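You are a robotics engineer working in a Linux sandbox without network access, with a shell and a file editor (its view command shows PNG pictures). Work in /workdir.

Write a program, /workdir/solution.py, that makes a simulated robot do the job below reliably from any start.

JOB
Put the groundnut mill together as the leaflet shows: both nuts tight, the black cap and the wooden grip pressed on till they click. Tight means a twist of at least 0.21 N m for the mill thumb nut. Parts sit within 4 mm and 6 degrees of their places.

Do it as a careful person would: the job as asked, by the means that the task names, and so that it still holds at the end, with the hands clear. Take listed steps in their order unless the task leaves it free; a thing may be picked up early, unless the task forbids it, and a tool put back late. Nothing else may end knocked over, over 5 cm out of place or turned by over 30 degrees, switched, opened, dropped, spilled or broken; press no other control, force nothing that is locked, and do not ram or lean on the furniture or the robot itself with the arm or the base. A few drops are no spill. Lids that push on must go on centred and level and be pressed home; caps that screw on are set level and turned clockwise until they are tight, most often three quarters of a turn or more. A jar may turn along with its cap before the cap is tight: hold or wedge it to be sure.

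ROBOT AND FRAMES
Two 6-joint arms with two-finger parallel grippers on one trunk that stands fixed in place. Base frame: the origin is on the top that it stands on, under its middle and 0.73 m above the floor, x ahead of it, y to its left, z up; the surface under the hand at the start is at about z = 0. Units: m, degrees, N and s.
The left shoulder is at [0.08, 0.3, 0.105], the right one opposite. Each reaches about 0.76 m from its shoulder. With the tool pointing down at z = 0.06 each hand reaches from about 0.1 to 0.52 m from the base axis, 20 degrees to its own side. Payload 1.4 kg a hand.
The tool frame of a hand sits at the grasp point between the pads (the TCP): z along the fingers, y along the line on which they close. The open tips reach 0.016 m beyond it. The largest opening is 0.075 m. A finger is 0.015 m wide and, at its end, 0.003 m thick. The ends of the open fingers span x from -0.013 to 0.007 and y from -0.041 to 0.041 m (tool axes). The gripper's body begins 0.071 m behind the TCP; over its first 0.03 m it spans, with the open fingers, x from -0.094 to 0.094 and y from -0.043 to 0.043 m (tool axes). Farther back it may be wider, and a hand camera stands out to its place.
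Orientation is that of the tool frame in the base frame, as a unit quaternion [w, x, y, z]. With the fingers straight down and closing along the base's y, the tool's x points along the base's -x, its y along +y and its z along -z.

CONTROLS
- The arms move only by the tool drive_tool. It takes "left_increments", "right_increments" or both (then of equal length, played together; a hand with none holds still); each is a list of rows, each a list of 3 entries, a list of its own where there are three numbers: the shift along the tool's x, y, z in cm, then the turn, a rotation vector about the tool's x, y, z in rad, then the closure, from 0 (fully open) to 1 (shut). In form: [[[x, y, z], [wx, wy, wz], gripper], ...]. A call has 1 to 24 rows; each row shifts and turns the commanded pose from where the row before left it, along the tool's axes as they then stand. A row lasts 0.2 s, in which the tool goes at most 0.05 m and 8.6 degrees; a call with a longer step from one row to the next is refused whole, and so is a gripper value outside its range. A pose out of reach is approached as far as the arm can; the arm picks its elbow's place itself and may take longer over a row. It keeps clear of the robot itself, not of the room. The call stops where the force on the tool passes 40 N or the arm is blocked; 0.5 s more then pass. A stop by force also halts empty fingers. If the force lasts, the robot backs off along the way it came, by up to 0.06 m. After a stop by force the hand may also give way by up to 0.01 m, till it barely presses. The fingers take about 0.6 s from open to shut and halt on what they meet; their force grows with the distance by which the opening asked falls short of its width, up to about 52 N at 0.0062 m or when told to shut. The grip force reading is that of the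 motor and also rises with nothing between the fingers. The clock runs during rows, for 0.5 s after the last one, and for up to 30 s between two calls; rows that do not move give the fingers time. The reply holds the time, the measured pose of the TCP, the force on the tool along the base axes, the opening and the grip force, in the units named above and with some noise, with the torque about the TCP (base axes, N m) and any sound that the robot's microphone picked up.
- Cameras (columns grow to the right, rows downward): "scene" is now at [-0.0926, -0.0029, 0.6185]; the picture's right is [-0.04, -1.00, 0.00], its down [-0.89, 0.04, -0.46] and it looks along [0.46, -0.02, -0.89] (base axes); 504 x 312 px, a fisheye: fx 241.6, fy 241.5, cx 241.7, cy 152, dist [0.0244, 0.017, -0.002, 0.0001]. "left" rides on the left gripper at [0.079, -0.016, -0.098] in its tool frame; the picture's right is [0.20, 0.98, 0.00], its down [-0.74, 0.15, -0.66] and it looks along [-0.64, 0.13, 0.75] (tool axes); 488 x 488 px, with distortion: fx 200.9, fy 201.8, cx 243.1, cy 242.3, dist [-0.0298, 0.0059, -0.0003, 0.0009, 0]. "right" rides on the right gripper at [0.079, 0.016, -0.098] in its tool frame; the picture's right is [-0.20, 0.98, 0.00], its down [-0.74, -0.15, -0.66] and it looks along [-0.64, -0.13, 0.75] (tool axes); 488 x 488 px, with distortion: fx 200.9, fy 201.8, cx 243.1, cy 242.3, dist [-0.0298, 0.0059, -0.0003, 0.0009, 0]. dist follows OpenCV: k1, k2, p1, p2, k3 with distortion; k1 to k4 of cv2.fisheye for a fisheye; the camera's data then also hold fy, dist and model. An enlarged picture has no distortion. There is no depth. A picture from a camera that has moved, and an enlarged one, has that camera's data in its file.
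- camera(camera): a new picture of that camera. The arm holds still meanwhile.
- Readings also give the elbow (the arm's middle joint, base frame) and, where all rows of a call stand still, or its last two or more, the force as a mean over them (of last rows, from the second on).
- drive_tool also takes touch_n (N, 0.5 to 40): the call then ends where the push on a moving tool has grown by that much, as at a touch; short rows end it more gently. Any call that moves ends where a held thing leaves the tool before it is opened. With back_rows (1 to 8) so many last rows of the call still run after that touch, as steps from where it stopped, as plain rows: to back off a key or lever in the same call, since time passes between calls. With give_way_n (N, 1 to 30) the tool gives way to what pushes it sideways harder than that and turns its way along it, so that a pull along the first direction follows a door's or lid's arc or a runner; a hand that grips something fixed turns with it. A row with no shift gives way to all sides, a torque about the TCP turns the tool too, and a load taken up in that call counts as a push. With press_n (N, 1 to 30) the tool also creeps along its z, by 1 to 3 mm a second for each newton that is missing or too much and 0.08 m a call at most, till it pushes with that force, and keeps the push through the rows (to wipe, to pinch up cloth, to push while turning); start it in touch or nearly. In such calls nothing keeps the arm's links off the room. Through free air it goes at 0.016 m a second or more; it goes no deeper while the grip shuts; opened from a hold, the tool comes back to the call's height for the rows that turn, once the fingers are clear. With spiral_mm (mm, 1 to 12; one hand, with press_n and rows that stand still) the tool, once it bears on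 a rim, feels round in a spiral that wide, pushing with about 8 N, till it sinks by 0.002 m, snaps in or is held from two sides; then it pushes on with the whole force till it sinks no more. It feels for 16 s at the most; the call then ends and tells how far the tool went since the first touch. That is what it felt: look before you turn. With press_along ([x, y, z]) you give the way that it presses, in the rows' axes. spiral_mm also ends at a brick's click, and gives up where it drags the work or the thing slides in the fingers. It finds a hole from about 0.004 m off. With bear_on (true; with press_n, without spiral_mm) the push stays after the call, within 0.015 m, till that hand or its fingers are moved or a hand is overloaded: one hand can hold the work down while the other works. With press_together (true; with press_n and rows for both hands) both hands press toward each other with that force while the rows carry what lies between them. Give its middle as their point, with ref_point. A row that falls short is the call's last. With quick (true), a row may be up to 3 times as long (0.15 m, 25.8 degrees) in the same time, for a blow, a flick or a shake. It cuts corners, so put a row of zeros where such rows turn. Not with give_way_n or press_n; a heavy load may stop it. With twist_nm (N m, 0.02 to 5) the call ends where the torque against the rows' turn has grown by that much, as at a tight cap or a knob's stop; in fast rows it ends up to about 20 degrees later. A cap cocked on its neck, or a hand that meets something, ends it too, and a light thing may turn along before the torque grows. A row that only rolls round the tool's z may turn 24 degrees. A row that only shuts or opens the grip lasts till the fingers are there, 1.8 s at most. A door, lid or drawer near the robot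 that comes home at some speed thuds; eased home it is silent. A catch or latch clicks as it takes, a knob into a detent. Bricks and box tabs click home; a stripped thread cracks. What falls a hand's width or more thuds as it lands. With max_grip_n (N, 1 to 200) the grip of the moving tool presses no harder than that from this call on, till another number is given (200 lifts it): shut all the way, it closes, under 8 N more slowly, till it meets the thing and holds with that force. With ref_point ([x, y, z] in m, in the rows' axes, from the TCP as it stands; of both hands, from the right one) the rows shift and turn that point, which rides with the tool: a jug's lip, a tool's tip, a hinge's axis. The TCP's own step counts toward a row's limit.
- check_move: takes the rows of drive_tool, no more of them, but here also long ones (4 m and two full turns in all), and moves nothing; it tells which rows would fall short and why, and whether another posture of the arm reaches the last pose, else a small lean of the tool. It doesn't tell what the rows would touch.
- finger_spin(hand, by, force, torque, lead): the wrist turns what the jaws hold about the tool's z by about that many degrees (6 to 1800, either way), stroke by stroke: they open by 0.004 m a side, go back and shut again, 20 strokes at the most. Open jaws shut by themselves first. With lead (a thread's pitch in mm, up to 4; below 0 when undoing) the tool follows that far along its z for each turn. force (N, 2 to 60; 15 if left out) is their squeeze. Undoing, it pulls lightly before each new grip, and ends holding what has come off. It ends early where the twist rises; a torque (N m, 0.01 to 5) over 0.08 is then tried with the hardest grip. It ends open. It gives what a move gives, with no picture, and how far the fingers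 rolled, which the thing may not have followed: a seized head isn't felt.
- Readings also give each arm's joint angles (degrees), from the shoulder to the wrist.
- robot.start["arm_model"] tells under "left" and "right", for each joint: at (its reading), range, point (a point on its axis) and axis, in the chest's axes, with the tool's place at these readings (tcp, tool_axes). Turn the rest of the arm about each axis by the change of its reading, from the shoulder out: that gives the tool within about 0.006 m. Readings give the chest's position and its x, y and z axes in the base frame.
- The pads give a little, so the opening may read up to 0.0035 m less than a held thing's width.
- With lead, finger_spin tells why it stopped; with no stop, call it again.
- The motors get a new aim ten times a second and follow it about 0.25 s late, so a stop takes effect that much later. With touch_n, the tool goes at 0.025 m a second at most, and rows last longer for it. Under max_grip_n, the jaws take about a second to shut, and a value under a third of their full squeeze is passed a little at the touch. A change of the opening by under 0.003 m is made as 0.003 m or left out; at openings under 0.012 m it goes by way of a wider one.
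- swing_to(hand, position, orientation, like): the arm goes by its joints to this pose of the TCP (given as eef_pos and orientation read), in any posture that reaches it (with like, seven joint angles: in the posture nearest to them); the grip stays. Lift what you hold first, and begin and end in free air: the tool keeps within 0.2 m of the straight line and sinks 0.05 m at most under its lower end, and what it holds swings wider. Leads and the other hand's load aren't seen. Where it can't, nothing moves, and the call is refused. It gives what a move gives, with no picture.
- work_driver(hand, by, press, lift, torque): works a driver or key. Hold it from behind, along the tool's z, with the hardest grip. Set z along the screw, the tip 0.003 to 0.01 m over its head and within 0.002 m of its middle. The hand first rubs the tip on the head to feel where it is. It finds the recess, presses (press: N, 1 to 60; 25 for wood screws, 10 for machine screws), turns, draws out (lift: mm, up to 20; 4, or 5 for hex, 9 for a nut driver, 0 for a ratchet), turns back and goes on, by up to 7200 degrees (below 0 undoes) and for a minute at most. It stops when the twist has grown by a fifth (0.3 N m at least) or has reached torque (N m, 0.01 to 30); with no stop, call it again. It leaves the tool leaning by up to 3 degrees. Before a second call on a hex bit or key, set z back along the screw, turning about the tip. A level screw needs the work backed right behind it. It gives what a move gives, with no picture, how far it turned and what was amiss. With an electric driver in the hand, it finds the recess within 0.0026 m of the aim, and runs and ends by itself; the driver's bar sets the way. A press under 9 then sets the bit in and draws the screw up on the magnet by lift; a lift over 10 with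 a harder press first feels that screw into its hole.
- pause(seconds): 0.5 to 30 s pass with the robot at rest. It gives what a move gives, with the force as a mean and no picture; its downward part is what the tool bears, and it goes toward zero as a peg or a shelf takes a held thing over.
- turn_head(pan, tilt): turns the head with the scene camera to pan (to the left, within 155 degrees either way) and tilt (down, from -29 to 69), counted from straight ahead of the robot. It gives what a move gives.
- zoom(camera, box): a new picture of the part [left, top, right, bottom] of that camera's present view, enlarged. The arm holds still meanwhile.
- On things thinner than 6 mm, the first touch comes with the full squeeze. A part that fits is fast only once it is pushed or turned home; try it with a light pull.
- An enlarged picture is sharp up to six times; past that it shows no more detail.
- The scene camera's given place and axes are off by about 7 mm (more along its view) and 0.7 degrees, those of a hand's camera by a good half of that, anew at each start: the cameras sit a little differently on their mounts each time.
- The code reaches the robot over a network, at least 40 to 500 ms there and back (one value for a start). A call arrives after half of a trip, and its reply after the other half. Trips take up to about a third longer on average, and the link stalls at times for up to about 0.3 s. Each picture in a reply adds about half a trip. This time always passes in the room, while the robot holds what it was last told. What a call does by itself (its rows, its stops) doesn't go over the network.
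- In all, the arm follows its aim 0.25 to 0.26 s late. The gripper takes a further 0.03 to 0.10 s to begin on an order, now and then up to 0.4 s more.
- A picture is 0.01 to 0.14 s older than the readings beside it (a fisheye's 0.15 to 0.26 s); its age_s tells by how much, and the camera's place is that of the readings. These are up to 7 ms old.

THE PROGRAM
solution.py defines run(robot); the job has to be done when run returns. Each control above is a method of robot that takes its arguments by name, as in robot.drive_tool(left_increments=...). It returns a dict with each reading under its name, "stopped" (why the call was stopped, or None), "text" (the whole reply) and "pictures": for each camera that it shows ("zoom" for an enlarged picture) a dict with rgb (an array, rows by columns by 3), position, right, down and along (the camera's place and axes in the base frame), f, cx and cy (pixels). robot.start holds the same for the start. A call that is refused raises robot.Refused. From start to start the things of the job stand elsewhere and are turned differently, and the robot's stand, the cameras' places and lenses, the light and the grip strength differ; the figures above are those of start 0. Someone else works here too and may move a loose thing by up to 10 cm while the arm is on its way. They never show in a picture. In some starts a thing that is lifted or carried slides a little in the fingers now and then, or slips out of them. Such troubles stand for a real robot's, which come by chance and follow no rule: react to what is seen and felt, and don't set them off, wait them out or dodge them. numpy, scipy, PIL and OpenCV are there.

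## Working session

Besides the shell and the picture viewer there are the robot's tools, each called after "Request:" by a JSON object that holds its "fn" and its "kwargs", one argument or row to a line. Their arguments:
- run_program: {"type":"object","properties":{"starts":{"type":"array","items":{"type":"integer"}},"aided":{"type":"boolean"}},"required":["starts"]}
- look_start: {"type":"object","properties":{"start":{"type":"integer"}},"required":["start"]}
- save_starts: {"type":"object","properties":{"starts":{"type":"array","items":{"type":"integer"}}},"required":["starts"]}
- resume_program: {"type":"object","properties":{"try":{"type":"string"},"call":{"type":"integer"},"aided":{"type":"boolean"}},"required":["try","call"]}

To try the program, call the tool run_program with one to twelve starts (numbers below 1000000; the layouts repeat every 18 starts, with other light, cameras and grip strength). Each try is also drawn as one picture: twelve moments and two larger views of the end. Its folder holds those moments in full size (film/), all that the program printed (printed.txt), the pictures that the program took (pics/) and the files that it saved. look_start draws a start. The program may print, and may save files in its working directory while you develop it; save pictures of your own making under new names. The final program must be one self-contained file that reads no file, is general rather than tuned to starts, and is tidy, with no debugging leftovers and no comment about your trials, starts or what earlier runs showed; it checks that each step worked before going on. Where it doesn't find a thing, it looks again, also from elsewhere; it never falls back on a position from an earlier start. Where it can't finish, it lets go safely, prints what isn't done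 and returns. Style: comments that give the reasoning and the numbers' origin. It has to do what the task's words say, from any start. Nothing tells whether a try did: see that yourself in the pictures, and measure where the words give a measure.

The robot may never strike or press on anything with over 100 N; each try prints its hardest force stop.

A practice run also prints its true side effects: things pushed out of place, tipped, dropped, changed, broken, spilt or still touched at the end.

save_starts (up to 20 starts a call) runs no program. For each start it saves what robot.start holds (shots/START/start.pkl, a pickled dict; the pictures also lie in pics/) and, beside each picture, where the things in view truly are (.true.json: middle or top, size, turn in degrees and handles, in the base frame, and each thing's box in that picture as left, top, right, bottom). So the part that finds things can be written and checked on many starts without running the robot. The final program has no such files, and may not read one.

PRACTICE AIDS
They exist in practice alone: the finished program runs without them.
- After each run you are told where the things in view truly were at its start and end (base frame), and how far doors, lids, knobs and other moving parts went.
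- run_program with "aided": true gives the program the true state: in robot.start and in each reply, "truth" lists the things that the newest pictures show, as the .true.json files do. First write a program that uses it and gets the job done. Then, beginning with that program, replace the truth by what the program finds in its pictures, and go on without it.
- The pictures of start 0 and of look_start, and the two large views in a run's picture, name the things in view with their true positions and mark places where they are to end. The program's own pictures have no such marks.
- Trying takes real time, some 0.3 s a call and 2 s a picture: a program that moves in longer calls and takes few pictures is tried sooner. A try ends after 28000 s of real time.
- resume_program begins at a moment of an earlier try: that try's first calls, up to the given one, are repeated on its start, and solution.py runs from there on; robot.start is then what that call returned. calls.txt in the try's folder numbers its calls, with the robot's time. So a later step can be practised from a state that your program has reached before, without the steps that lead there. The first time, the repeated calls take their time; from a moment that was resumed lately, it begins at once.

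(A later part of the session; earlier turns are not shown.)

```bash
cd /workdir/dev; cat p9_plan.py pa_handle.py
```

```text
# ----------------------------------------------------------------------------
# Choosing the arm and the grasp with which to move a part.
# ----------------------------------------------------------------------------
class Move:
    """A part goes from `source` to `target` (its poses, each spun about its own axis to
    suit the grasp): onto its seat, which it enters turned by `twist`, or onto the table."""

    def __init__(self, merit, arm, grasp, source, target, twist=0.0, seat=None):
        self.merit, self.arm, self.grasp = merit, arm, grasp
        self.source, self.target, self.twist, self.seat = source, target, twist, seat

    def at(self, height, twist=0.0):
        """The part's pose over its target."""
        return shifted(self.target @ upright((0, 0, 0), twist), (height - self.target[2, 3]) * UP)


def approach(name, grasp, T):
    """The offset from which the hand goes straight to its grasp on a part at T."""
    tool = T @ grasp.tool
    if name == "spindle" and T[2, 2] > 0.9:
        return -0.045 * tool[:3, 2]
    if name == "hopper":
        return 0.045 * T[:3, :3] @ grasp.up
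    near = carry(T, KINDS[name].skin)
    near = near[np.linalg.norm((near - tool[:3, 3])[:, :2], axis=1) < 0.03]
    return UP * (near[:, 2].max() - tool[2, 3] + 0.035)


ENOUGH = 0.08  # the least merit with which a move is tried


def best_pair(picks, puts, grasps):
    """The grasp that serves best at both ends of a move, and its merit (None if none serves)."""
    both = np.minimum(picks, puts)
    merits = np.where(both > ENOUGH, both - [g.cost for g in grasps], -np.inf)
    i = int(np.argmax(merits + 0.2 * (picks + puts)))
    return i, merits[i] if both[i] > ENOUGH else None


class Planner(Table):
    def __init__(self, robot):
        super().__init__(robot)
        self.mishaps = []  # (arm, tool pose) wherever taking, seating or turning a part has failed

    @contextlib.contextmanager
    def noting_mishap(self, arm, tool):
        try:
            yield
        except Trouble:
            self.mishaps.append((arm, tool))
            raise

    def wary(self, arm, tools, merits):
        """Marks down the merits of tool poses close to those that have failed; three failures rule one out."""
        for failed, T in self.mishaps:
            near = ((np.linalg.norm(tools[..., :3, 3] - T[:3, 3], axis=-1) < 0.02)
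                    & (np.sum(tools[..., :3, :3] * T[:3, :3], (-2, -1)) > 1 + 2 * np.cos(14 * DEG)))
            merits = np.where(near & (failed is arm), 0.6 * np.minimum(merits, 0.3), merits)
        return merits

    def pick_merits(self, space, arm, name, T, grasps):
        """For each grasp, how well the arm can take the part from T, and in which spin."""
        spun, lying = alike(KINDS[name], T), T[2, 2] < 0.9 and name != "hopper"
        tools = spun[None] @ np.array([g.start for g in grasps])[:, None]
        ways = np.zeros(tools.shape[:2] + (4, 3))
        for i, grasp in enumerate(grasps):
            way = T[:3, :3].T @ approach(name, grasp, T)
            ways[i] = np.array([0, 0.6, 1.3, 0])[:, None] * (T[:3, :3] @ way if lying else (spun[:, :3, :3] @ way)[:, None])
        ways[..., 3, 2] = 0.058
        tools = np.repeat(tools[:, :, None], 4, 2)
        tools[..., :3, 3] += ways
        merits = space.merit(arm, tools, [g.gap for g in grasps]).min(2)
        # Of equally good ways, the one with the wrist straightest; the closing line level.
        q = np.nan_to_num(arm.joints(tools[:, :, 0]))
        merits = merits - 0.1 * np.abs(q[..., 5]) - lying * np.abs(tools[:, :, 0, 2, 1]) * (merits > 0) * merits
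        merits = self.wary(arm, tools[:, :, 0], merits)
        return merits.max(1), spun[merits.argmax(1)]

    def seat_merits(self, space, arm, seat, grasps):
        """For each grasp, how well the arm can bring it to its seat,
        in which spin, and with which twist."""
        spun = alike(KINDS[seat.name], self.stand @ seat.place)
        heights = np.linspace(seat.top + 12 * MM, seat.release + 4 * MM, 4) - seat.height
        twists, astray = np.zeros(1), np.zeros(len(spun))
        if seat.name == "bridge":  # above the studs it is free to turn on the spindle
            twists = np.array([0, -15, 15, -30, 30]) * DEG
        if seat.name == "crank":  # it goes on in any of the hexagon's six ways, and is turned to its place later
            hexagon_yaw = yaw_of(self.fitted[SPINDLE].T) if len(self.fitted) > SPINDLE else 0.0
            astray = wrap(hexagon_yaw - yaw_of(spun[0]) + np.arange(6) * 60 * DEG)
            spun = np.array([spun[0] @ upright((0, 0, 0), a) for a in astray])
        kept = (1, 0.7, 0, 0)  # the twist is taken out on the way from the spindle's tip to the studs
        ways = np.array([[[shifted(T @ upright((0, 0, 0), twist * share), z * UP) for z, share in zip(heights, kept)]
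                          for twist in twists] for T in spun])
        paths = ways @ np.array([g.tool for g in grasps])[:, None, None, None]
        roll = np.nan_to_num(arm.joints(paths[..., -1, :, :]))[..., 5]
        merits = space.merit(arm, paths, [g.width + 8 * MM for g in grasps]).min(-1)
        merits -= 0.1 * np.abs(roll) + 0.2 * np.abs(twists) + 0.15 * np.abs(astray)[:, None]
        merits = self.wary(arm, paths[..., 0, :, :], merits)
        spin, twist = np.divmod(merits.reshape(len(grasps), -1).argmax(1), len(twists))
        return merits.max((1, 2)), spun[spin], twists[twist]

    def space_at(self, arm, part, step):
        """The free space as it will be when the given step begins."""
        earlier = SEATS[len(self.fitted):step]
        return self.space(arm, [part] + [p for seat in earlier for p in self.named(seat.name)],
                          [Part(seat.name, self.stand @ seat.place) for seat in earlier])

    def seat_ways(self, part, step):
        """For each arm: the space at that step, the grasps with which it can seat the part, and how."""
        # With a hand nearer level, the camera would not see the peg. The grip leaves no choice.
        grasps, ways = np.array([g for g in grasps_for(part) if g.tool[2, 2] < -0.5 or part.name == "grip"]), []
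        for arm in self.arms:
            space = self.space_at(arm, part, step)
            merits, targets, twists = self.seat_merits(space, arm, SEATS[step], grasps)
            able = merits > ENOUGH
            if able.any():
                ways.append((arm, space, grasps[able], merits[able], targets[able], twists[able]))
        return ways

    def direct_move(self, part, T, step, ways):
        """The best way to take a part from T straight to its seat, or None."""
        moves = []
        for arm, space, grasps, puts, targets, twists in ways:
            picks, sources = self.pick_merits(space, arm, part.name, T, grasps)
            i, merit = best_pair(picks, puts, grasps)
            if merit is not None:
                moves.append(Move(merit, arm, grasps[i], sources[i], targets[i], twists[i], SEATS[step]))
        return max(moves, key=lambda move: move.merit, default=None)

    def free_spots(self, part, rest):
        """Poses on clear table in the head's sight, those in easy reach of both arms first."""
        spots = grid((0.14, -0.28), (0.5, min(self.left_edge - 0.08, 0.4)), 0.03)
        things = np.vstack([carry(self.stand, STAND_SKIN), self.clutter]
                           + [carry(p.T, p.kind.skin) for p in self.loose if p is not part])
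        room = cKDTree(things * [1, 1, 0]).query(spots)[0] - np.linalg.norm(
            (carry(rest, part.kind.corners) - carry(rest, part.kind.middle))[:, :2], axis=1).max() * (
            {"crank": 0.6, "bridge": 0.6, "spindle": 0.3}.get(part.name, 1))
        eye = self.head.eye[:3, 3]
        seen = np.isinf(first_hit(self.scene(part), eye, unit(spots - eye)))
        worth = np.minimum(room, 0.05) - 0.1 * np.linalg.norm(spots - [0.3, 0, 0], axis=1)
        chosen = []
        for spot in spots[np.argsort(-worth)][((room > 0.012) & seen)[np.argsort(-worth)]]:
            if all(length(spot - other) > 0.05 for other in chosen):
                chosen.append(spot)
        period = part.kind.period if rest[2, 2] ** 2 > 0.9 else 2 * np.pi
        rest, tree = shifted(rest, -carry(rest, part.kind.middle) * [1, 1, 0]), cKDTree(things * [1, 1, 0])
        poses = [upright(spot, yaw) @ rest for spot in chosen for yaw in np.arange(0, period + 1e-6, 30 * DEG)]
        return [T for T in poses if tree.query(carry(T, part.kind.skin) * [1, 1, 0])[0].min() > 0.012]

    def staging_move(self, part, rests, onward=lambda T: 1.0):
        """The best way to set a part down in one of some rests, or None. `onward`
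        tells the merit with which it can go on from a pose, or None if it cannot."""
        grasps, starts, best = np.array(grasps_for(part)), [], None
        for arm in self.arms:
            space = self.space(arm, [part])
            picks, sources = self.pick_merits(space, arm, part.name, part.T, grasps)
            able = np.argsort(-picks + [g.cost for g in grasps])[:min(np.sum(picks > ENOUGH), 40)]
            if len(able):
                starts.append((arm, space, grasps[able], picks[able], sources[able]))
        for tried, T in enumerate(T for rest in rests for T in self.free_spots(part, rest)):
            if not starts or best and best.merit > 0.9 - 0.01 * tried:
                break
            later = onward(T)
            for arm, space, some, picks, sources in starts * (later is not None):
                puts, targets = self.pick_merits(space, arm, part.name, T, [g.as_held(inverse(g.tool)) for g in some])
                i, merit = best_pair(picks, puts, some)
                if merit is not None:
                    merit = min(merit, later) + 0.2 * (merit + later)
                    if best is None or merit > best.merit:
                        best = Move(merit, arm, some[i], sources[i], targets[i])
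        return best

    def detour(self, part, step, ways):
        """The best way to set a part down where it can go on to its seat from, or None.
        A toppled part may have to be turned on its side for that, or round on it."""
        return self.staging_move(part, rests_of(part.name)[part.name == "spindle":1 + part.toppled],
                                 lambda T: getattr(self.direct_move(part, T, step, ways), "merit", None))

    def choose_move(self, part, step):
        ways = self.seat_ways(part, step)
        direct = self.direct_move(part, part.T, step, ways)
        if direct and (direct.merit > 0.3 or part.staged):
            return direct
        staging = part.staged < 6 and self.detour(part, step, ways)
        if part.toppled and part.staged < 6 and not direct:
            # It takes more moves yet: first it comes onto its side, or at least into easy reach.
            # Close over the table a hand can swing through only 80 degrees; the part tips the last 10.
            for rest in [on_table(part.name, pose(axes=spins(1, 100 * DEG)))] * bool(part.T[2, 2] < -0.9) + [part.T]:
                staging = staging or self.staging_move(part, [rest])
        if staging and (direct is None or staging.merit > direct.merit + 0.35):
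            return staging
        if direct is None:
            if self.daring > 0.25:  # it may have been seen wrongly
                self.forget(part)
            self.daring = min(self.daring + 0.15, 0.3)
            raise Trouble(f"no arm can bring the {part.name} from where it lies")
        return direct

    def best_pick(self, part, step):
        """The best way to take hold of a part where it is, when the given step begins."""
        grasps, moves = grasps_for(part), []
        for arm in self.arms:
            picks, sources = self.pick_merits(self.space_at(arm, part, step), arm, part.name, part.T, grasps)
            i = best_pair(picks, picks, grasps)[0]
            moves.append(Move(picks[i], arm, grasps[i], sources[i], sources[i]))
        return max(moves, key=lambda move: move.merit)

    def early_move(self):
        """A part that the growing mill would put out of reach, and a move that fetches it now (else None)."""
        for step in range(len(self.fitted) + 1, len(SEATS)):
            for part in self.named(SEATS[step].name):
                part.reach = part.reach or self.best_pick(part, step).merit
                if part.reach < 0.25 and self.best_pick(part, 0).merit > max(part.reach, ENOUGH) + 0.05:
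                    move = self.detour(part, step, self.seat_ways(part, step))
                    if move:
                        return part, move
        return None


# ----------------------------------------------------------------------------
# Taking a part up, and putting it on its peg or on the table.
# ----------------------------------------------------------------------------
class Fitter(Planner):
    def take_hold(self, part, move):
        """Brings the hand to a part in stages, each aimed by a picture, and closes it."""
        arm, grasp = move.arm, move.grasp
        self.bring_out(arm, part)
        part.T = move.source
        way = approach(part.name, grasp, part.T)
        self.travel(arm, shifted(part.T @ grasp.start, 1.3 * way), grasp.gap)
        self.sight(arm, part, rough=True)
        arm.settle(shifted(part.T @ grasp.start, 0.75 * way), within=2 * MM)
        self.sight(arm, part)
        if part.is_low:
            self.feel_table(arm, part.T @ grasp.start)
        stopped = arm.line(shifted(part.T @ grasp.start, 2 * MM * UP), touch_n=25)
        if stopped:
            raise Trouble(f"the fingers did not get to the {part.name}: {stopped}")
        self.sight(arm, part)
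        arm.settle(part.T @ grasp.start, within=1 * MM)
        # Closing centres it and sets it square to the pads.
        T = inverse(arm.tool) @ part.T @ grasp.start @ inverse(grasp.tool)
        T[1, 3] -= carry(T, grasp.point)[1]
        if part.name != "hopper":
            T = turned_about(T, swing(T[:3, 2], T[:3, 2] * [1, 0, 1]), carry(T, grasp.point))
        hold = Hold(arm, part, grasp, T)
        arm.set_gap(0)
        for _ in range(3):
            if arm.opening > grasp.width + 1 * MM:  # it has jammed askew; each new bite turns it further
                arm.set_gap(arm.opening + 5 * MM)
                arm.set_gap(0)
        if hold.empty:
            self.forget(part)
            raise Trouble(f"the fingers closed to {arm.opening / MM:.0f} mm on the {part.name}")
        self.hold = hold

    def feel_table(self, arm, goal):
        """A small part on its side shows its distance badly, so the fingertips go on down
        beside it until they meet the table. By then the arm has bent by some 2 mm."""
        def lowest(tool):
            return (hand_centres(tool[None], arm.opening)[0, :, 2] - HAND[:, 3]).min()
        if not arm.line(shifted(goal, -(lowest(goal) + 0.02) * UP), 0.025, touch_n=10) or lowest(arm.tool) > 0.014:
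            raise Trouble("the fingertips do not find the table")
        arm.is_at(shifted(arm.tool, -(lowest(arm.tool) + 2 * MM) * UP))
< truncated lines 267-304 >
...       raise Trouble(f"the {mark.name} is not where it was")
        # The part rests level, so a tilt in the picture is the hand's.
        tilt, middle = swing(T[:3, :3] @ mark.T[2, :3], UP), carry(T, kind.middle)
        arm.is_at(shifted(turned_about(tool, tilt, middle), mark.middle - middle))
        arm.learn(6 * MM, 4 * DEG)
        if kind.period or mark.T[2, 2] < 0.9:
            mark.T = turned_about(mark.T, UP * turn_of(T @ inverse(mark.T))[2], mark.middle)
        view.eye = arm.tool @ arm.mount
        if mark is not part:
            self.see_lean([view], part, [arm.hand()])
        elif part in self.loose and not part.doubted and (support < 0.6 or any(p.kind is kind for p in self.lost)):
            self.reconsider(view, part, self.scene(part) + [arm.hand()], support)

    def reconsider(self, view, part, others, support):
        """Tries the other ways in which a part might lie; from afar its ends look much alike."""
        kind, colours, part.doubted = part.kind, Colours(view), True
        starts = [T for rest in rests_of(part.name)[part.name == "spindle":]
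                  for _, T in search(view, colours, kind, rest, part.middle - 0.015, part.middle + 0.015, others)[:1]]
        starts.append(turned_about(part.T, np.pi * UP, part.middle))
        spread = np.array([4, 4, 0.7]) * MM, np.array([0.5, 0.5, 5]) * DEG
        T, better = max((locate(view, kind.solids, T, others, spread, 6 * MM) for T in starts), key=lambda f: f[1])
        turned = min(length(turn_of(alias @ inverse(part.T))) for alias in alike(kind, T))
        if better > max(support + 0.08, 0.44) and turned > 8 * DEG:
            part.T = on_table(part.name, T)
            raise Trouble(f"the {part.name} lies otherwise than it seemed")

    def see_lean(self, views, spindle, others, upright_at=None):
        """Measures how the spindle leans in its bore, in the mill by up to 3 degrees.
        Its hexagon, whose turn is not known, is left out."""
        others, mouth = others + self.scene(spindle) + [(spindle.kind.solids[2:], spindle.T)], np.array([0, 0, 0.015])
        starts = [spindle.T]
        if upright_at is not None:
            starts += [turned_about(upright_at, np.multiply(by, DEG), carry(upright_at, mouth))
                       for by in ((1.7, 0, 0), (-1.7, 0, 0), (0, 1.7, 0), (0, -1.7, 0))]
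        spread = 0.3 * MM, [(0.8 + 0.7 * (len(views) > 1)) * DEG] * 2 + [1e-3]
        spindle.T = max((fit(views, spindle.kind.solids[:2], start, others, spread, upright_at, 3 * MM, mouth)
                         for start in starts), key=lambda f: f[1])[0]

    def see_hold(self, views=None):
        """Measures how the part sits in the fingers."""
        hold = self.hold
        arm, kind = hold.arm, hold.part.kind
        if hold.empty:
            raise Trouble(f"the {kind.name} has slipped out of the fingers")
        views = [copy.copy(view) for view in views or [arm.look(around(carry(hold.pose, kind.corners), 6 * MM))]]
        for view in views:  # all this goes on in the tool's axes
            view.eye = inverse(arm.tool) @ view.eye
        others = [(solids, inverse(arm.tool) @ T) for solids, T in [arm.hand()] + self.scene()]
        if kind.name == "spindle":
            self.see_slide(views, others)
        T, pivot = hold.T, hold.grasp.point
        spread = (np.array([1.5, 0.7, 1.5]) * MM, np.array([2, 3, 2]) * DEG)
        seen, support = fit(views, kind.solids, T, others, spread, hold.gripped, 2.5 * MM, pivot)
        if support < 0.45:  # it has slid between the pads or, unless its peg holds it upright, turned on them
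            turns = [(0, a, 0) for a in (0, -6, 6, -12, 12, -20, 20, -30, 30)]
            turns += [a * T[:3, :3] @ unit(np.cross(pivot, UP)) for a in (-16, -8, 8, 16) if kind.name == "hopper"]
            starts = sorted((slide_to_edges(views[0], kind.solids, turned_about(T, np.multiply(by, DEG), hold.point(pivot)),
                                            others, 0.012) for by in turns[:1 if hold.threaded else None]),
                            key=lambda start: -start[1])
            spread = (np.array([8, 1, 8]) * MM, spread[1] if hold.threaded else np.array([5, 20, 5]) * DEG)
            best = support + 0.08
            for start, _ in starts[:3]:
                other, match = fit(views, kind.solids, start, others, spread, T, 3 * MM, pivot)
                # Its weight and its peg shift it up or down; a fit that has gone far sideways has gone astray.
                aside = length((arm.tool[:3, :3] @ (carry(other, pivot) - carry(T, pivot)))[:2])
                worth = match - 0.02 * max(aside / MM - 4, 0)
                if worth > best:
                    seen, support, best = other, match, worth
        if not kind.period:  # a round part's spin does not show
            seen = pose(seen[:3, 3], turn(swing(T[:3, 2], seen[:3, 2])) @ T[:3, :3])
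        hold.T, slid = seen, inverse(hold.gripped) @ seen
        if support > 0.45 and (length(carry(slid, pivot) - pivot) > 2.5 * MM or length(turn_of(slid)) > 5 * DEG):
            hold.gripped = seen

    def see_slide(self, views, others):
        """The spindle's flanks look the same however far it has slid, so its edges are counted
        for each slide. The true one stands out by 10 points or more, a chance one by 2."""
        hold = self.hold
        slides = [pose((0, 0, -by * MM)) for by in (0, *range(-12, 60, 2))]
        counts = [sum(np.sum(edge_strengths(view, hold.part.kind.solids, hold.T @ slide, others) - 0.3) for view in views)
                  for slide in slides]
        slide = slides[np.argmax(counts)]
        if max(counts) > counts[0] + 6:
            hold.T, hold.gripped = hold.T @ slide, hold.gripped @ slide
            hold.grasp = copy.copy(hold.grasp)
            hold.grasp.point = carry(inverse(slide), hold.grasp.point)

    def put_down(self, target):
        """Sets the held part on the table. If it has swung far round in the fingers,
        the hand comes down as it took it, and the table swings it back."""
        hold, arm = self.hold, self.hold.arm
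        self.travel(arm, shifted(self.setting_down(target), 0.035 * UP))
        self.see_hold()
        arm.settle(shifted(self.setting_down(target), 0.02 * UP), within=3 * MM)
        arm.line(shifted(target @ self.hold.as_on_table().tool, -3 * MM * UP), 0.025, touch_n=20)
        arm.set_gap(hold.grasp.gap)
        hold.part.T, hold.part.reach, self.hold = settled(hold.part.name, target), 1.0, None
        hold.part.staged += 1
        arm.withdraw(approach(hold.part.name, hold.grasp, target))

    def set_aside(self, *wished):
        """Sets the held part down at the first of some poses that the hand can bring it to, or else on any free spot."""
        hold = self.hold
        space, grasps = self.space(hold.arm), [hold.as_on_table()]
        for T in list(wished) + self.free_spots(hold.part, wished[-1]):
            (merit,), (target,) = self.pick_merits(space, hold.arm, hold.part.name, T, grasps)
            if merit > -0.1:
                return self.put_down(target)
        raise Trouble(f"there is nowhere to put the {hold.part.name} down")

    def setting_down(self, target):
        """The tool's pose as the held part first touches the table on its way to a target."""
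        tool = target @ self.hold.as_on_table().tool
        return shifted(tool, -carry(tool @ self.hold.T, self.hold.part.kind.skin)[:, 2].min() * UP)

    # ---- putting on

    def see_peg(self, views, seat):
        """How far the top of the peg that takes a part is from where it should be. Seen in
        the same pictures as the part, it makes up for what the bearings are off as well."""
        others = [self.hold.arm.hand()] + self.load()
        if seat.name == "nut":
            stud = STAND[6 if seat.place[0, 3] > 0 else 4]
            others += [([s for s in STAND if s is not stud], self.stand)] + self.scene()[1:]
            return (fit(views, [stud], self.stand, others, (np.array([1.5, 1.5, 0.7]) * MM, 1e-3))[0] - self.stand)[:3, 3]
        if seat.name == "grip":  # a level hand sees the crank's turn badly, so that is kept as it was seen from above
            crank, pin = self.fitted[CRANK], [PIN * MM, 0, 0.041]
            T = max((fit(views, crank.kind.solids, turned_about(crank.T, a * DEG * UP, crank.T[:3, 3]),
                         self.scene(crank) + others, (2 * MM, np.array([1, 1, 0.6]) * DEG), crank.T, pivot=np.zeros(3))
                     for a in (0, -3, 3)), key=lambda f: f[1])[0]
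            return carry(T, pin) - carry(self.stand @ SEATS[CRANK].place, pin)
        spindle = self.fitted[SPINDLE]
        self.see_lean(views, spindle, others, upright(self.stand[:3, 3] + SEATS[SPINDLE].height * UP, yaw_of(spindle.T)))
        return carry(spindle.T, [0, 0, 0.187]) - self.stand[:3, 3] - TIP * MM * UP

    def observe(self, seat=None):
        """Tells where the held part is over the stand, or over the peg of a seat. Returns its pose."""
        arm = self.hold.arm
        views = [self.get_bearings(arm)]
        if seat or self.hold.part.name == "spindle":  # its tip hangs far below the pads
            views.append(self.second_eye(arm))
        self.see_hold(views)
        if seat:
            arm.is_at(shifted(arm.tool, -self.see_peg(views, seat)))
        return self.hold.pose

    def line_up(self, goal, mouths, peg):
        """Brings the held part to a pose, by eye, above all its points `mouths`.
        The arm scatters by most of a millimetre from one move to the next."""
        hold = self.hold
        for attempt in range(6):
            T = self.observe(peg)
            miss = np.linalg.norm((carry(goal, mouths) - carry(T, mouths)) * [1, 1, 0.5], axis=1).max()
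            if miss < (1.3 + 0.2 * attempt + 0.2 * (len(mouths) - 1)) * MM and angle_between(T[:3, 2], UP) < 1.5 * DEG:
                return
            hold.arm.settle(hold.tool_for(goal), hold.point(mouths.mean(0)))

    def pass_gate(self, goal, mouths, peg):
        """Starts the held part on a peg; `goal` is its pose as the two just meet. A nudge too
        short to build up a harmful force tries the way, and a picture tells whether it has sunk."""
        arm = self.hold.arm
        for x, y in ((0, 0), (0, 0), (1, 0), (-1, 0), (0, 1), (0, -1)):
            self.line_up(shifted(goal, np.array([2.5 * x, 2.5 * y, 3]) * MM), mouths, peg)
            point, down = self.hold.point(mouths.mean(0)), 0
            for depth in (11 * MM, 4 * MM):
                arm.nudge(point, -depth * UP, 3)
                down, sunk = down + depth, goal[2, 3] - self.observe(peg)[2, 3]
                if sunk > 3.5 * MM:
                    self.hold.threaded = True
                    return
                if sunk < 1 * MM:
                    break
            arm.nudge(point, down * UP, 2)
        raise Trouble(f"the {self.hold.part.name} does not go on")

    def start_on(self, move):
        """Takes the held part to the mill and through its gates."""
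        hold, arm, seat = self.hold, move.arm, move.seat
        self.bring_out(arm)
        self.travel(arm, hold.tool_for(move.at(seat.top + 15 * MM, move.twist)))
        for height, mouths in seat.gates:
            twist = move.twist if height == seat.top else 0.0
            if self.observe()[2, 3] - height > 0.025:
                arm.line(hold.tool_for(move.at(height + 6 * MM, twist)), touch_n=15)
            else:
                arm.settle(hold.tool_for(move.at(height + 4 * MM, twist)), hold.point(mouths.mean(0)))
            self.pass_gate(move.at(height, twist), mouths, seat if len(mouths) == 1 and height > 0.1 else None)

    def lower(self, goal, tries=4):
        """Lowers the held part along its peg. Returns whether it has got to the goal.
        Where it binds, it is lifted a little and straightened first."""
        hold = self.hold
        for attempt in range(tries):
            if attempt:
                hold.arm.line(hold.tool_for(shifted(goal, (short + 2 * MM) * UP)))
                self.observe()
            hold.arm.line(hold.tool_for(goal), 0.025, touch_n=12 + 4 * attempt)
            short = self.observe()[2, 3] - goal[2, 3]
            if short < 3.5 * MM:
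                return True
        return False

    def let_go(self, move):
        """Opens the hand and lifts it clear of the mill."""
        arm, seat, grasp, part = move.arm, move.seat, self.hold.grasp, self.hold.part
        roomy = self.space(arm).clearance(arm, arm.q[None], grasp.gap)[0] > 5 * MM
        arm.set_gap(grasp.gap if roomy else grasp.width + 10 * MM)
        part.fall = max(self.hold.pose[2, 3], seat.release) - seat.height
        part.T, self.hold = move.at(seat.height), None
        if part in self.loose:
            self.loose.remove(part)
            self.fitted.append(part)
        arm.withdraw(UP * max(seat.top + 0.012 - seat.height - part.fall, 0.02))

    def rise_of(self, arm, part, highest):
        """Measures how far above its seat a part has come to rest, up to `highest`. Returns None if it is
        not there: a part that is has a support of 0.35 or more, and the bare mill gives about 0.2."""
        self.vantage(arm, 0.02)
        view = self.get_bearings(arm, also=[(part.kind.solids, shifted(part.T, highest * UP))])
        others = self.scene(part) + [arm.hand()]
        for _ in range(2):
            fits = [fit([view], part.kind.solids, shifted(part.T, rise * UP), others, ([2 * MM, 2 * MM, 4 * MM], 1 * DEG),
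                        reach=3 * MM, pivot=np.zeros(3)) for rise in np.arange(0, highest + 0.006, 0.006)]
            # A part that was felt to go down has to show clearly that it has not.
            T, support = max(fits, key=lambda f: f[1] + 0.1 * (f is fits[0]))
            if support > 0.29:
                return T[2, 3] - part.T[2, 3]
            view = self.second_eye(arm)
        return None

    def back_off(self):
        """Takes each hand into free air: straight up, or if it is empty and that is better, backwards."""
        for arm in (arm for arm in self.arms if not is_parked(arm) and self.stand is not None):
            load, space, paths = self.load_points(arm), self.space(arm), []
            if load is None and arm.gap == 0:
                arm.set_gap(arm.opening + 12 * MM)
            for way in [UP] + [-arm.tool[:3, 2]] * (load is None):
                path = arm.joints([shifted(arm.tool, far * way) for far in np.arange(0, 0.2, 0.01)])
                path = path[:max(np.argmin(np.r_[arm.linkage.slack(path), -1] > 0), 1)]
                room = space.clearance(arm, path, arm.opening, load)
                count = np.argmax(room > 0.012) + 1 if room.max() > 0.012 else len(path)
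                paths.append((np.minimum(room[:count] - 0.004, 0).sum() + min(room.max(), 0.012), path[1:count]))
            path = max(paths, key=lambda p: p[0])[1]
            if len(path):
                arm.follow(path)
        if self.hold:
            self.hold.threaded = False
```

```bash
cd /workdir/dev; cat pb_job.py pz_run.py
```

```text
# ----------------------------------------------------------------------------
# The job: the leaflet's steps, with the nuts, the crank, the cap and the grip.
# ----------------------------------------------------------------------------
PITCH = 1.25 * MM  # of the M8 studs
SWIVEL = 7 * DEG  # a row's turn
ON_PIN = pose((PIN * MM, 0, 15.3 * MM))  # where the grip rests on the crank until it is pressed


class Assembler(Fitter):
    def begin(self):
        """Folds the arms away, sets the hands' cameras right and surveys the table."""
        for arm in self.arms:
            self.travel(arm, pose([0.33, arm.tool[1, 3], 0.3], hand_axes(0, 50 * DEG)))
            self.park(arm)
            arm.find_mount()
        self.robot.turn_head(pan=8, tilt=54)
        self.head = View(self.robot.camera(camera="scene")["pictures"]["scene"])
        self.survey()
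        self.centre_frame()

    def persist(self, action, *details, tries=6):
        """Tries an action until it works."""
        for attempt in range(tries):
            try:
                if attempt:
                    self.recover()
                return action(*details)
            except Exception as trouble:  # a refused call or a fit gone astray is met in the same way
                print("Mishap:", trouble)
                if attempt == tries - 1:
                    raise

    def recover(self):
        """Gets the hands free after a mishap. A part that has slipped out
        on its peg has slid down it; any other will have to be looked for."""
        if self.hold and self.hold.empty and self.hold.threaded:
            self.let_go(self.move)
        elif self.hold and self.hold.empty:
            self.hold.part.T = self.hold.pose
            self.forget(self.hold.part)
            self.hold = None
        self.back_off()
        if self.blind > 1:  # the stand may have been moved
            self.blind = 0
            self.survey()

    def withdraw(self):
        """Leaves the hands empty and clear of the mill."""
        self.recover()
        if self.hold:
            self.set_aside(self.move.source)
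        for arm in self.arms:
            self.park(arm)

    def do_step(self, step):
        seat, self.daring = SEATS[step], 0.0
        self.persist(self.fetch_early)
        self.persist(self.put_on, step, tries=14)
        if seat.name == "spindle" and any(self.missing(later.name) for later in SEATS[step + 1:]):
            self.persist(self.survey)  # in its holder it may have hidden something
        if seat.name == "nut":
            self.persist(self.tighten, self.fitted[step], tries=3)
        if seat.name == "collar":
            self.persist(self.see_hexagon, tries=3)
        if step >= CAP:
            self.persist(self.secure, step, tries=5)

    def fetch_early(self):
        if self.hold:
            self.resume_move()
        for part, self.move in iter(self.early_move, None):
            self.failures = 0
            self.take(part, self.move)
            self.resume_move()

    def put_on(self, step):
        self.bring(step)
        self.check_seated(step)

    def bring(self, step):
        """Brings a part to its seat, by way of the table if no one grasp serves at both ends."""
        name = SEATS[step].name
        while len(self.fitted) == step:
            if self.hold:
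                self.resume_move()
                continue
            if name == "grip":
                self.turn_crank(4 * DEG)
            if not self.named(name):
                self.survey()
            if not self.named(name):
                self.look_around(name)
            part = self.named(name)[0]
            self.move, self.failures = self.choose_move(part, step), 0
            self.take(part, self.move)

    def resume_move(self):
        """Ends the move of the held part, planned anew from how it now sits in the fingers. If it cannot
        get to its seat so, or that keeps failing, it is set down to be taken anew; the spindle would topple."""
        hold, move, self.failures = self.hold, self.move, self.failures + 1
        if not move.seat:
            return self.set_aside(*[move.target, move.source][self.failures > 2:])
        (merit,), (move.target,), (move.twist,) = self.seat_merits(
            self.space(hold.arm), hold.arm, move.seat, [hold.grasp.as_held(hold.T)])
        if hold.part.name != "spindle" and (merit < -0.1 or self.failures > 2):
            return self.set_aside(move.source)
        with self.noting_mishap(hold.arm, hold.tool_for(move.at(move.seat.top + 12 * MM, move.twist))):
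            self.start_on(move)
            self.send_home(move)

    def send_home(self, move):
        seat = move.seat
        if seat.name == "crank":
            self.engage(move)
        elif not self.lower(move.at(seat.release)):
            raise Trouble(f"the {seat.name} binds on its way down")
        if seat.name == "cap":
            self.press()
        self.let_go(move)

    def check_seated(self, step):
        part, seat = self.fitted[step], SEATS[step]
        arm = self.arm_out()
        if step == GRIP:  # it may have turned the crank
            self.vantage(arm, 0.02)
            self.see_handle(arm)
        rise = self.rise_of(arm, part, part.fall + 0.006)
        if rise is None:
            self.forget(self.fitted.pop())
            raise Trouble(f"the {seat.name} is not on the mill")
        if rise > (11 if seat.name == "nut" else 4) * MM:  # a nut rests 7.5 mm up, where its thread begins
            self.reseat(step, rise)
            raise Trouble(f"the {seat.name} had stuck {rise / MM:.0f} mm above its place")

    def arm_out(self):
        """The arm that is out; one is brought out if both are parked."""
        arm = min(self.arms, key=is_parked)
        if is_parked(arm) or arm.at_mill is None:
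            self.bring_out(arm)
        return arm

    def reseat(self, step, rise=0.0):
        """Takes hold of a part that is on its peg but not home, and sends it home."""
        part, seat = self.fitted[step], SEATS[step]
        home, part.T = part.T, shifted(part.T, rise * UP)
        move = self.best_pick(part, 0)
        move.seat = seat
        try:
            if move.merit < ENOUGH:
                raise Trouble(f"no hand gets at the {seat.name} on the mill")
            self.take_hold(part, move)
            self.hold.threaded = True
            self.observe()
            self.send_home(move)
        finally:
            if self.hold:
                self.let_go(move)
            part.T = home

    # ---- the nuts

    def widest_swivel(self, nut):
        """The arm and the tool poses, a row apart and clockwise, with which the nut
        can be turned farthest in one stroke. No arm can point straight down this high
        up, so the tilted hand swivels round the stud, where finger_spin would roll it."""
        best = None, []
        for arm in self.arms:
            space = self.space(arm, [nut])
            ahead = np.arctan2(*(nut.T[:2, 3] - arm.linkage.base[:2])[::-1])
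            spun = np.array([upright(nut.T[:3, 3], ahead + a) for a in np.arange(17, -18, -1) * SWIVEL])
            for tilt in (30, 24, 18, 12):
                tools = spun @ Grasp((0, 0, 13), 0, tilt, 29.2, depth=10).tool  # the tips pass 4 mm over the bridge
                able = space.merit(arm, lifted(tools, [0, 8 * MM, 35 * MM]), 0.044).min(1) > 0.15
                runs = np.split(np.arange(len(tools)), np.flatnonzero(np.diff(able)) + 1)
                run = max((run for run in runs if able[run[0]]), key=len, default=[])[:19]
                if len(run) > len(best[1]):
                    best = arm, tools[run]
        if len(best[1]) < 8:
            raise Trouble("no arm has room to turn the nut")
        return best

    def tighten(self, nut):
        """Screws a nut down, stroke by stroke, and then twists it tight."""
        arm, tools = self.widest_swivel(nut)
        self.bring_out(arm)
        rise, at, gap = self.rise_of(arm, nut, 8 * MM) or 0.0, len(tools) // 2, 0.044
        self.travel(arm, shifted(tools[at], (rise + 0.03) * UP), gap)
        for above in (0.012, 0.0):
            self.get_bearings(arm)
            arm.settle(shifted(tools[at], (rise + above) * UP))
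        self.get_bearings(arm)
        sag, firm, turned = arm.sag, 0, 0.0
        while firm < 3:
            if turned > 2 * np.pi * 10:  # six turns take it down
                raise Trouble("the nut does not get tight")
            path = lifted(tools, [rise])[:, 0]
            arm.through([*lifted(path[at:0:-1], [2 * MM])[:, 0], path[0]], gap=gap, sag=sag)
            arm.settle(path[0], within=1.5 * MM)
            sag = arm.sag
            if firm:
                # The arm overruns a stop and then pulls the nut back, so the last twists are slow.
                path = [turned_about(path[0], -a * UP, nut.T[:3, 3]) for a in np.arange(0, 45, 2) * DEG]
            stopped = arm.through(path[1:], gap=0, twist_nm=0.45 if firm else 0.25)
            if arm.opening < 0.024:
                raise Trouble("the fingers have missed the nut")
            angle = -turn_of(arm.tool @ inverse(tools[0]))[2]
            at, turned = int(np.clip(round(angle / SWIVEL), 0, len(tools) - 1)), turned + max(angle, SWIVEL)
            rise = max(rise - PITCH * angle / (2 * np.pi), 0)
            # It is tight when two slow twists running are stopped, the second almost at once.
            firm = 0 if not stopped else firm + 1 if firm < 2 or angle < 12 * DEG else firm
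        arm.set_gap(gap)
        arm.withdraw(0.04 * UP)
        if (self.rise_of(arm, nut, 8 * MM) or 0.0) > 3 * MM:
            raise Trouble("the nut is hard to turn before it is down")

    # ---- the crank

    def see_hexagon(self):
        """Measures how the spindle's hexagon is turned."""
        arm, spindle = self.arm_out(), self.fitted[SPINDLE]
        view = arm.look(around(carry(spindle.T, [[0, 0, 0.175]]), 0.016))
        others = self.scene(spindle) + [arm.hand()]
        fits = [fit([view], spindle.kind.solids[1:], upright(spindle.T[:3, 3], yaw), others,
                    (1.5 * MM, np.array([0.2, 0.2, 4]) * DEG), reach=1.5 * MM) for yaw in np.arange(0, 60, 5) * DEG]
        spindle.T = upright(spindle.T[:3, 3], yaw_of(max(fits, key=lambda f: f[1])[0]))

    def engage(self, move):
        """Lowers the crank over the hexagon, feeling for it to either side if it does not go at once."""
        hold, arm = self.hold, move.arm
        for twist in np.array([0, 8, -8, 16, -16, 24, -24]) * DEG:
            if twist:
                arm.line(hold.tool_for(move.at(TIP * MM - 7 * MM, twist)))
                self.observe()
            if self.lower(move.at(move.seat.release, twist), tries=1):
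                move.target = upright(move.target[:3, 3], yaw_of(hold.pose))
                return
            arm.nudge(hold.point(), 6 * MM * UP)
        raise Trouble("the crank does not go over the hexagon")

    @property
    def astray(self):
        """How far the crank is turned from its place. Where its pin is tells that best."""
        pin = carry(inverse(self.stand) @ self.fitted[CRANK].T, [PIN * MM, 0, 0.035])
        return np.arctan2(-pin[1], -pin[0])

    def see_handle(self, arm):
        """Measures how the crank, with its grip if that is on, is turned and droops. Returns its pose."""
        crank, grips = self.fitted[CRANK], self.fitted[GRIP:]
        handle = crank.kind.solids + [Placed(grip.kind.solids, ON_PIN) for grip in grips]
        self.get_bearings(arm)
        for turns in ((0, -6, 6), range(-180, 180, 8)):
            starts = [crank.T] + [self.stand @ upright((0, 0, 0), self.astray + a * DEG) @ DROOPING for a in turns]
            view = arm.look(around(np.vstack([carry(T, hull_of(handle[2:])) for T in starts]), 0.012))
            T, support = max((locate(view, handle, start, self.scene(crank, *grips) + [arm.hand()],
                                     (2 * MM, np.array([1, 1, 3]) * DEG), 6 * MM, np.zeros(3))
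                              for start in starts), key=lambda f: f[1])
            if support > 0.38:
                crank.T = T
                for grip in grips:
                    grip.T = T @ ON_PIN
                return T
        raise Trouble("the crank does not show")

    def best_fork(self, height, width):
        """The arm and the tool poses that lead the crank's end farthest towards its place, with the
        fingers at `height` on either side of it. They need not turn with it within 50 degrees."""
        crank, best = self.fitted[CRANK], (0, None, None)
        # It trails the fingers by its play, so they go that much farther.
        yaws = yaw_of(crank.T) - np.linspace(0, self.astray + np.sign(self.astray) * 1.2 / PIN,
                                             int(abs(self.astray) / (4 * DEG)) + 2)
        ends = [carry(turned_about(crank.T, (yaw - yaws[0]) * UP, crank.T[:3, 3]), [PIN * MM, 0, height * MM]) for yaw in yaws]
        for arm in self.arms:
            space = self.space(arm, [crank] + self.fitted[GRIP:])
            for heading, tilt in np.ndindex(24, 5):
                fork = Grasp((0, 0, 0), 15 * heading, 22 + 8 * tilt, width, floor=-12)
                tools, square = np.array([shifted(fork.tool, end) for end in ends]), np.abs(np.cos(yaws - 15 * heading * DEG))
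                merits = np.where(square > 0.64, space.merit(arm, lifted(tools, [0, 0.03]), fork.gap).min(1), 0)
                merits[0] = self.wary(arm, tools[0], merits[0])
                count = np.argmin(np.r_[merits, 0] > ENOUGH)
                if count > 1:
                    worth = count - fork.cost + 0.1 * (not is_parked(arm)) + 0.4 * (
                        merits[:count].min() + square[count - 1] + self.stand_in_view(arm, tools[0]))
                    best = max(best, (worth, arm, tools[:count]), key=lambda b: b[0])
        if best[1] is None:
            raise Trouble("no hand gets at the crank's end")
        return best[1:]

    def turn_crank(self, within):
        """Turns the crank to its place. Its pin, or the grip's bulge, rides loosely between
        the fingers: squeezed, it would make the crank a lever that prises off the cap."""
        height, width = (57, 28.8) if self.fitted[GRIP:] else (32, 8)
        for _ in range(6):
            arm = self.arm_out()
            self.vantage(arm, 0.02)
            self.see_handle(arm)
            if abs(self.astray) < within:
                return
            arm, tools = self.best_fork(height, width)
            with self.noting_mishap(arm, tools[0]):
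                self.bring_out(arm)
                self.travel(arm, shifted(tools[0], 0.035 * UP), (width + 22) * MM)
                for above in (0.018, 0.0, 0.0):
                    self.get_bearings(arm)
                    arm.settle(shifted(tools[0], above * UP))
            if not arm.through(tools[1:], gap=(width + 2.5) * MM, touch_n=20):
                arm.settle(tools[-1])  # the crank's friction bends the wrist by some millimetres
            hub = self.fitted[CRANK].T[:3, 3]
            turned = swing(*((T[:3, 3] - hub) * [1, 1, 0] for T in (tools[0], arm.tool)))
            for part in [self.fitted[CRANK]] + self.fitted[GRIP:]:
                part.T = turned_about(part.T, turned, hub)
            arm.set_gap((width + 22) * MM)
            arm.withdraw(0.035 * UP)
        raise Trouble("the crank does not stay in its place")

    # ---- the cap and the grip

    @property
    def cap_is_home(self):
        """It snaps as it goes on, and pops if it comes off."""
        return [sound for sound in self.sounds if sound in ("snap", "pop")][-1:] == ["snap"]

    def secure(self, step):
        """Sees to it that the cap has clicked, and in the last step that the grip has too."""
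        if step == GRIP and "grip" not in self.sounds:
            self.squeeze()
        for _ in range(3):
            if step == GRIP:
                self.turn_crank(2.4 * DEG)  # 4 mm at the grip
            if self.cap_is_home:
                return
            self.reseat(CAP)
        raise Trouble("the cap does not click")

    def press(self):
        """Presses the held cap down until it snaps home, and takes the force off again.
        The arm stops itself at 40 N; a steeper rise carries it a little past that."""
        arm, point, relaxed = self.hold.arm, self.hold.point(), self.hold.arm.aim
        for pace in (1, 2, 3):
            for _ in range(15 // pace):
                if arm.nudge(point, -2 * MM * pace * UP, 2, force=3.5 * pace) or self.cap_is_home:
                    break
            arm.send(np.linspace(arm.aim, relaxed, 5))
            if self.cap_is_home:
                return
            self.observe()

    def best_clamp(self):
        """The arm, and the tool's pose on the crank, with one open finger under the crank's end and the
        other over the grip. Coming along the crank is best: a chance touch then does not turn it."""
        crank = self.fitted[CRANK]
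        clamps = [Grasp((PIN, 0, 35.6), 180 + h, 90, 71, depth=10, slant=s, cost=abs(h) / 100)
                  for h in range(-80, 81, 10) for s in (-90, 90)]
        tools = np.array([[crank.T @ c.tool @ pose((0, 0, -back)) for back in (0.008, 0.03, 0.06)] for c in clamps])
        merits = np.array([self.space(arm, [crank, self.fitted[GRIP]]).merit(arm, tools, WIDEST).min(1)
                           for arm in self.arms])
        if merits.max() < ENOUGH:
            raise Trouble("no hand gets round the crank and its grip")
        merits = np.where(merits >= ENOUGH, np.minimum(merits, 0.4) - [c.cost for c in clamps], -np.inf)
        arm, clamp = np.unravel_index(np.argmax(merits), merits.shape)
        return self.arms[arm], clamps[clamp].tool

    def squeeze(self):
        """Presses the grip home between the jaws. Pushing down on it instead would make
        the crank a lever that prises off the cap. The two just fit into the open jaws."""
        self.turn_crank(10 * DEG)
        arm, clamp = self.best_clamp()
        tips = np.array([3, 0, 16]) * MM
        self.bring_out(arm)
        self.travel(arm, self.fitted[CRANK].T @ clamp @ pose((0, 0, -0.06)), WIDEST)
        for back in (0.04, 0.028):
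            arm.settle(self.see_handle(arm) @ clamp @ pose((0, 0, -back)), tips)
        for _ in range(12):
            miss, forward = carry(self.see_handle(arm) @ clamp, tips) - carry(arm.tool, tips), arm.tool[:3, 2]
            ahead = miss @ forward
            if length(miss) < 2.5 * MM:
                break
            # With under 2 mm to spare above and below, the jaws go on only while they are at the right height.
            going = min(ahead, 10 * MM) if abs(miss @ arm.tool[:3, 1]) < 1.2 * MM or ahead < 12 * MM else 0
            arm.nudge(tips, miss + (going - ahead) * forward, 2)
        else:
            raise Trouble("the jaws do not get round the crank and its grip")
        arm.nudge(tips, 2 * MM * UP)  # the crank has play upwards, but none downwards
        heard = len(self.sounds)
        for _ in range(3):
            if "snap" not in self.sounds[heard:]:
                arm.set_gap(WIDEST)
                arm.set_gap(0)
        # The first snap was the cap's. The last is the grip's, even if it came as that was put on.
        for later in [i for i, sound in enumerate(self.sounds) if sound == "snap"][1:][-1:]:
            self.sounds[later] = "grip"
        for _ in range(3):  # while it is held, the crank is set straight along the bridge
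            along = self.see_handle(arm)[:3, 0] * PIN * MM
            if abs(self.astray) < 0.7 * DEG:
                break
            arm.nudge(tips, self.astray * np.cross(along, UP), 2)
        arm.set_gap(WIDEST)
        arm.nudge(tips, -1.5 * MM * UP)
        arm.nudge(tips, -0.045 * arm.tool[:3, 2], 6)
        if "grip" not in self.sounds:
            raise Trouble("the grip does not click")


def run(robot):
    job, done = Assembler(robot), 0
    try:
        job.persist(job.begin, tries=3)
        for step in range(len(SEATS)):
            job.do_step(step)
            done += 1
    except Exception as trouble:
        print(f"Giving up: {trouble}. Not done:", ", ".join(seat.name for seat in SEATS[done:]))
    else:
        print("The mill is together.")
    try:
        job.persist(job.withdraw, tries=3)
    except Exception:
        print("The hands could not be taken clear.")
        if job.hold:
            job.hold.arm.set_gap(job.hold.grasp.gap)
```

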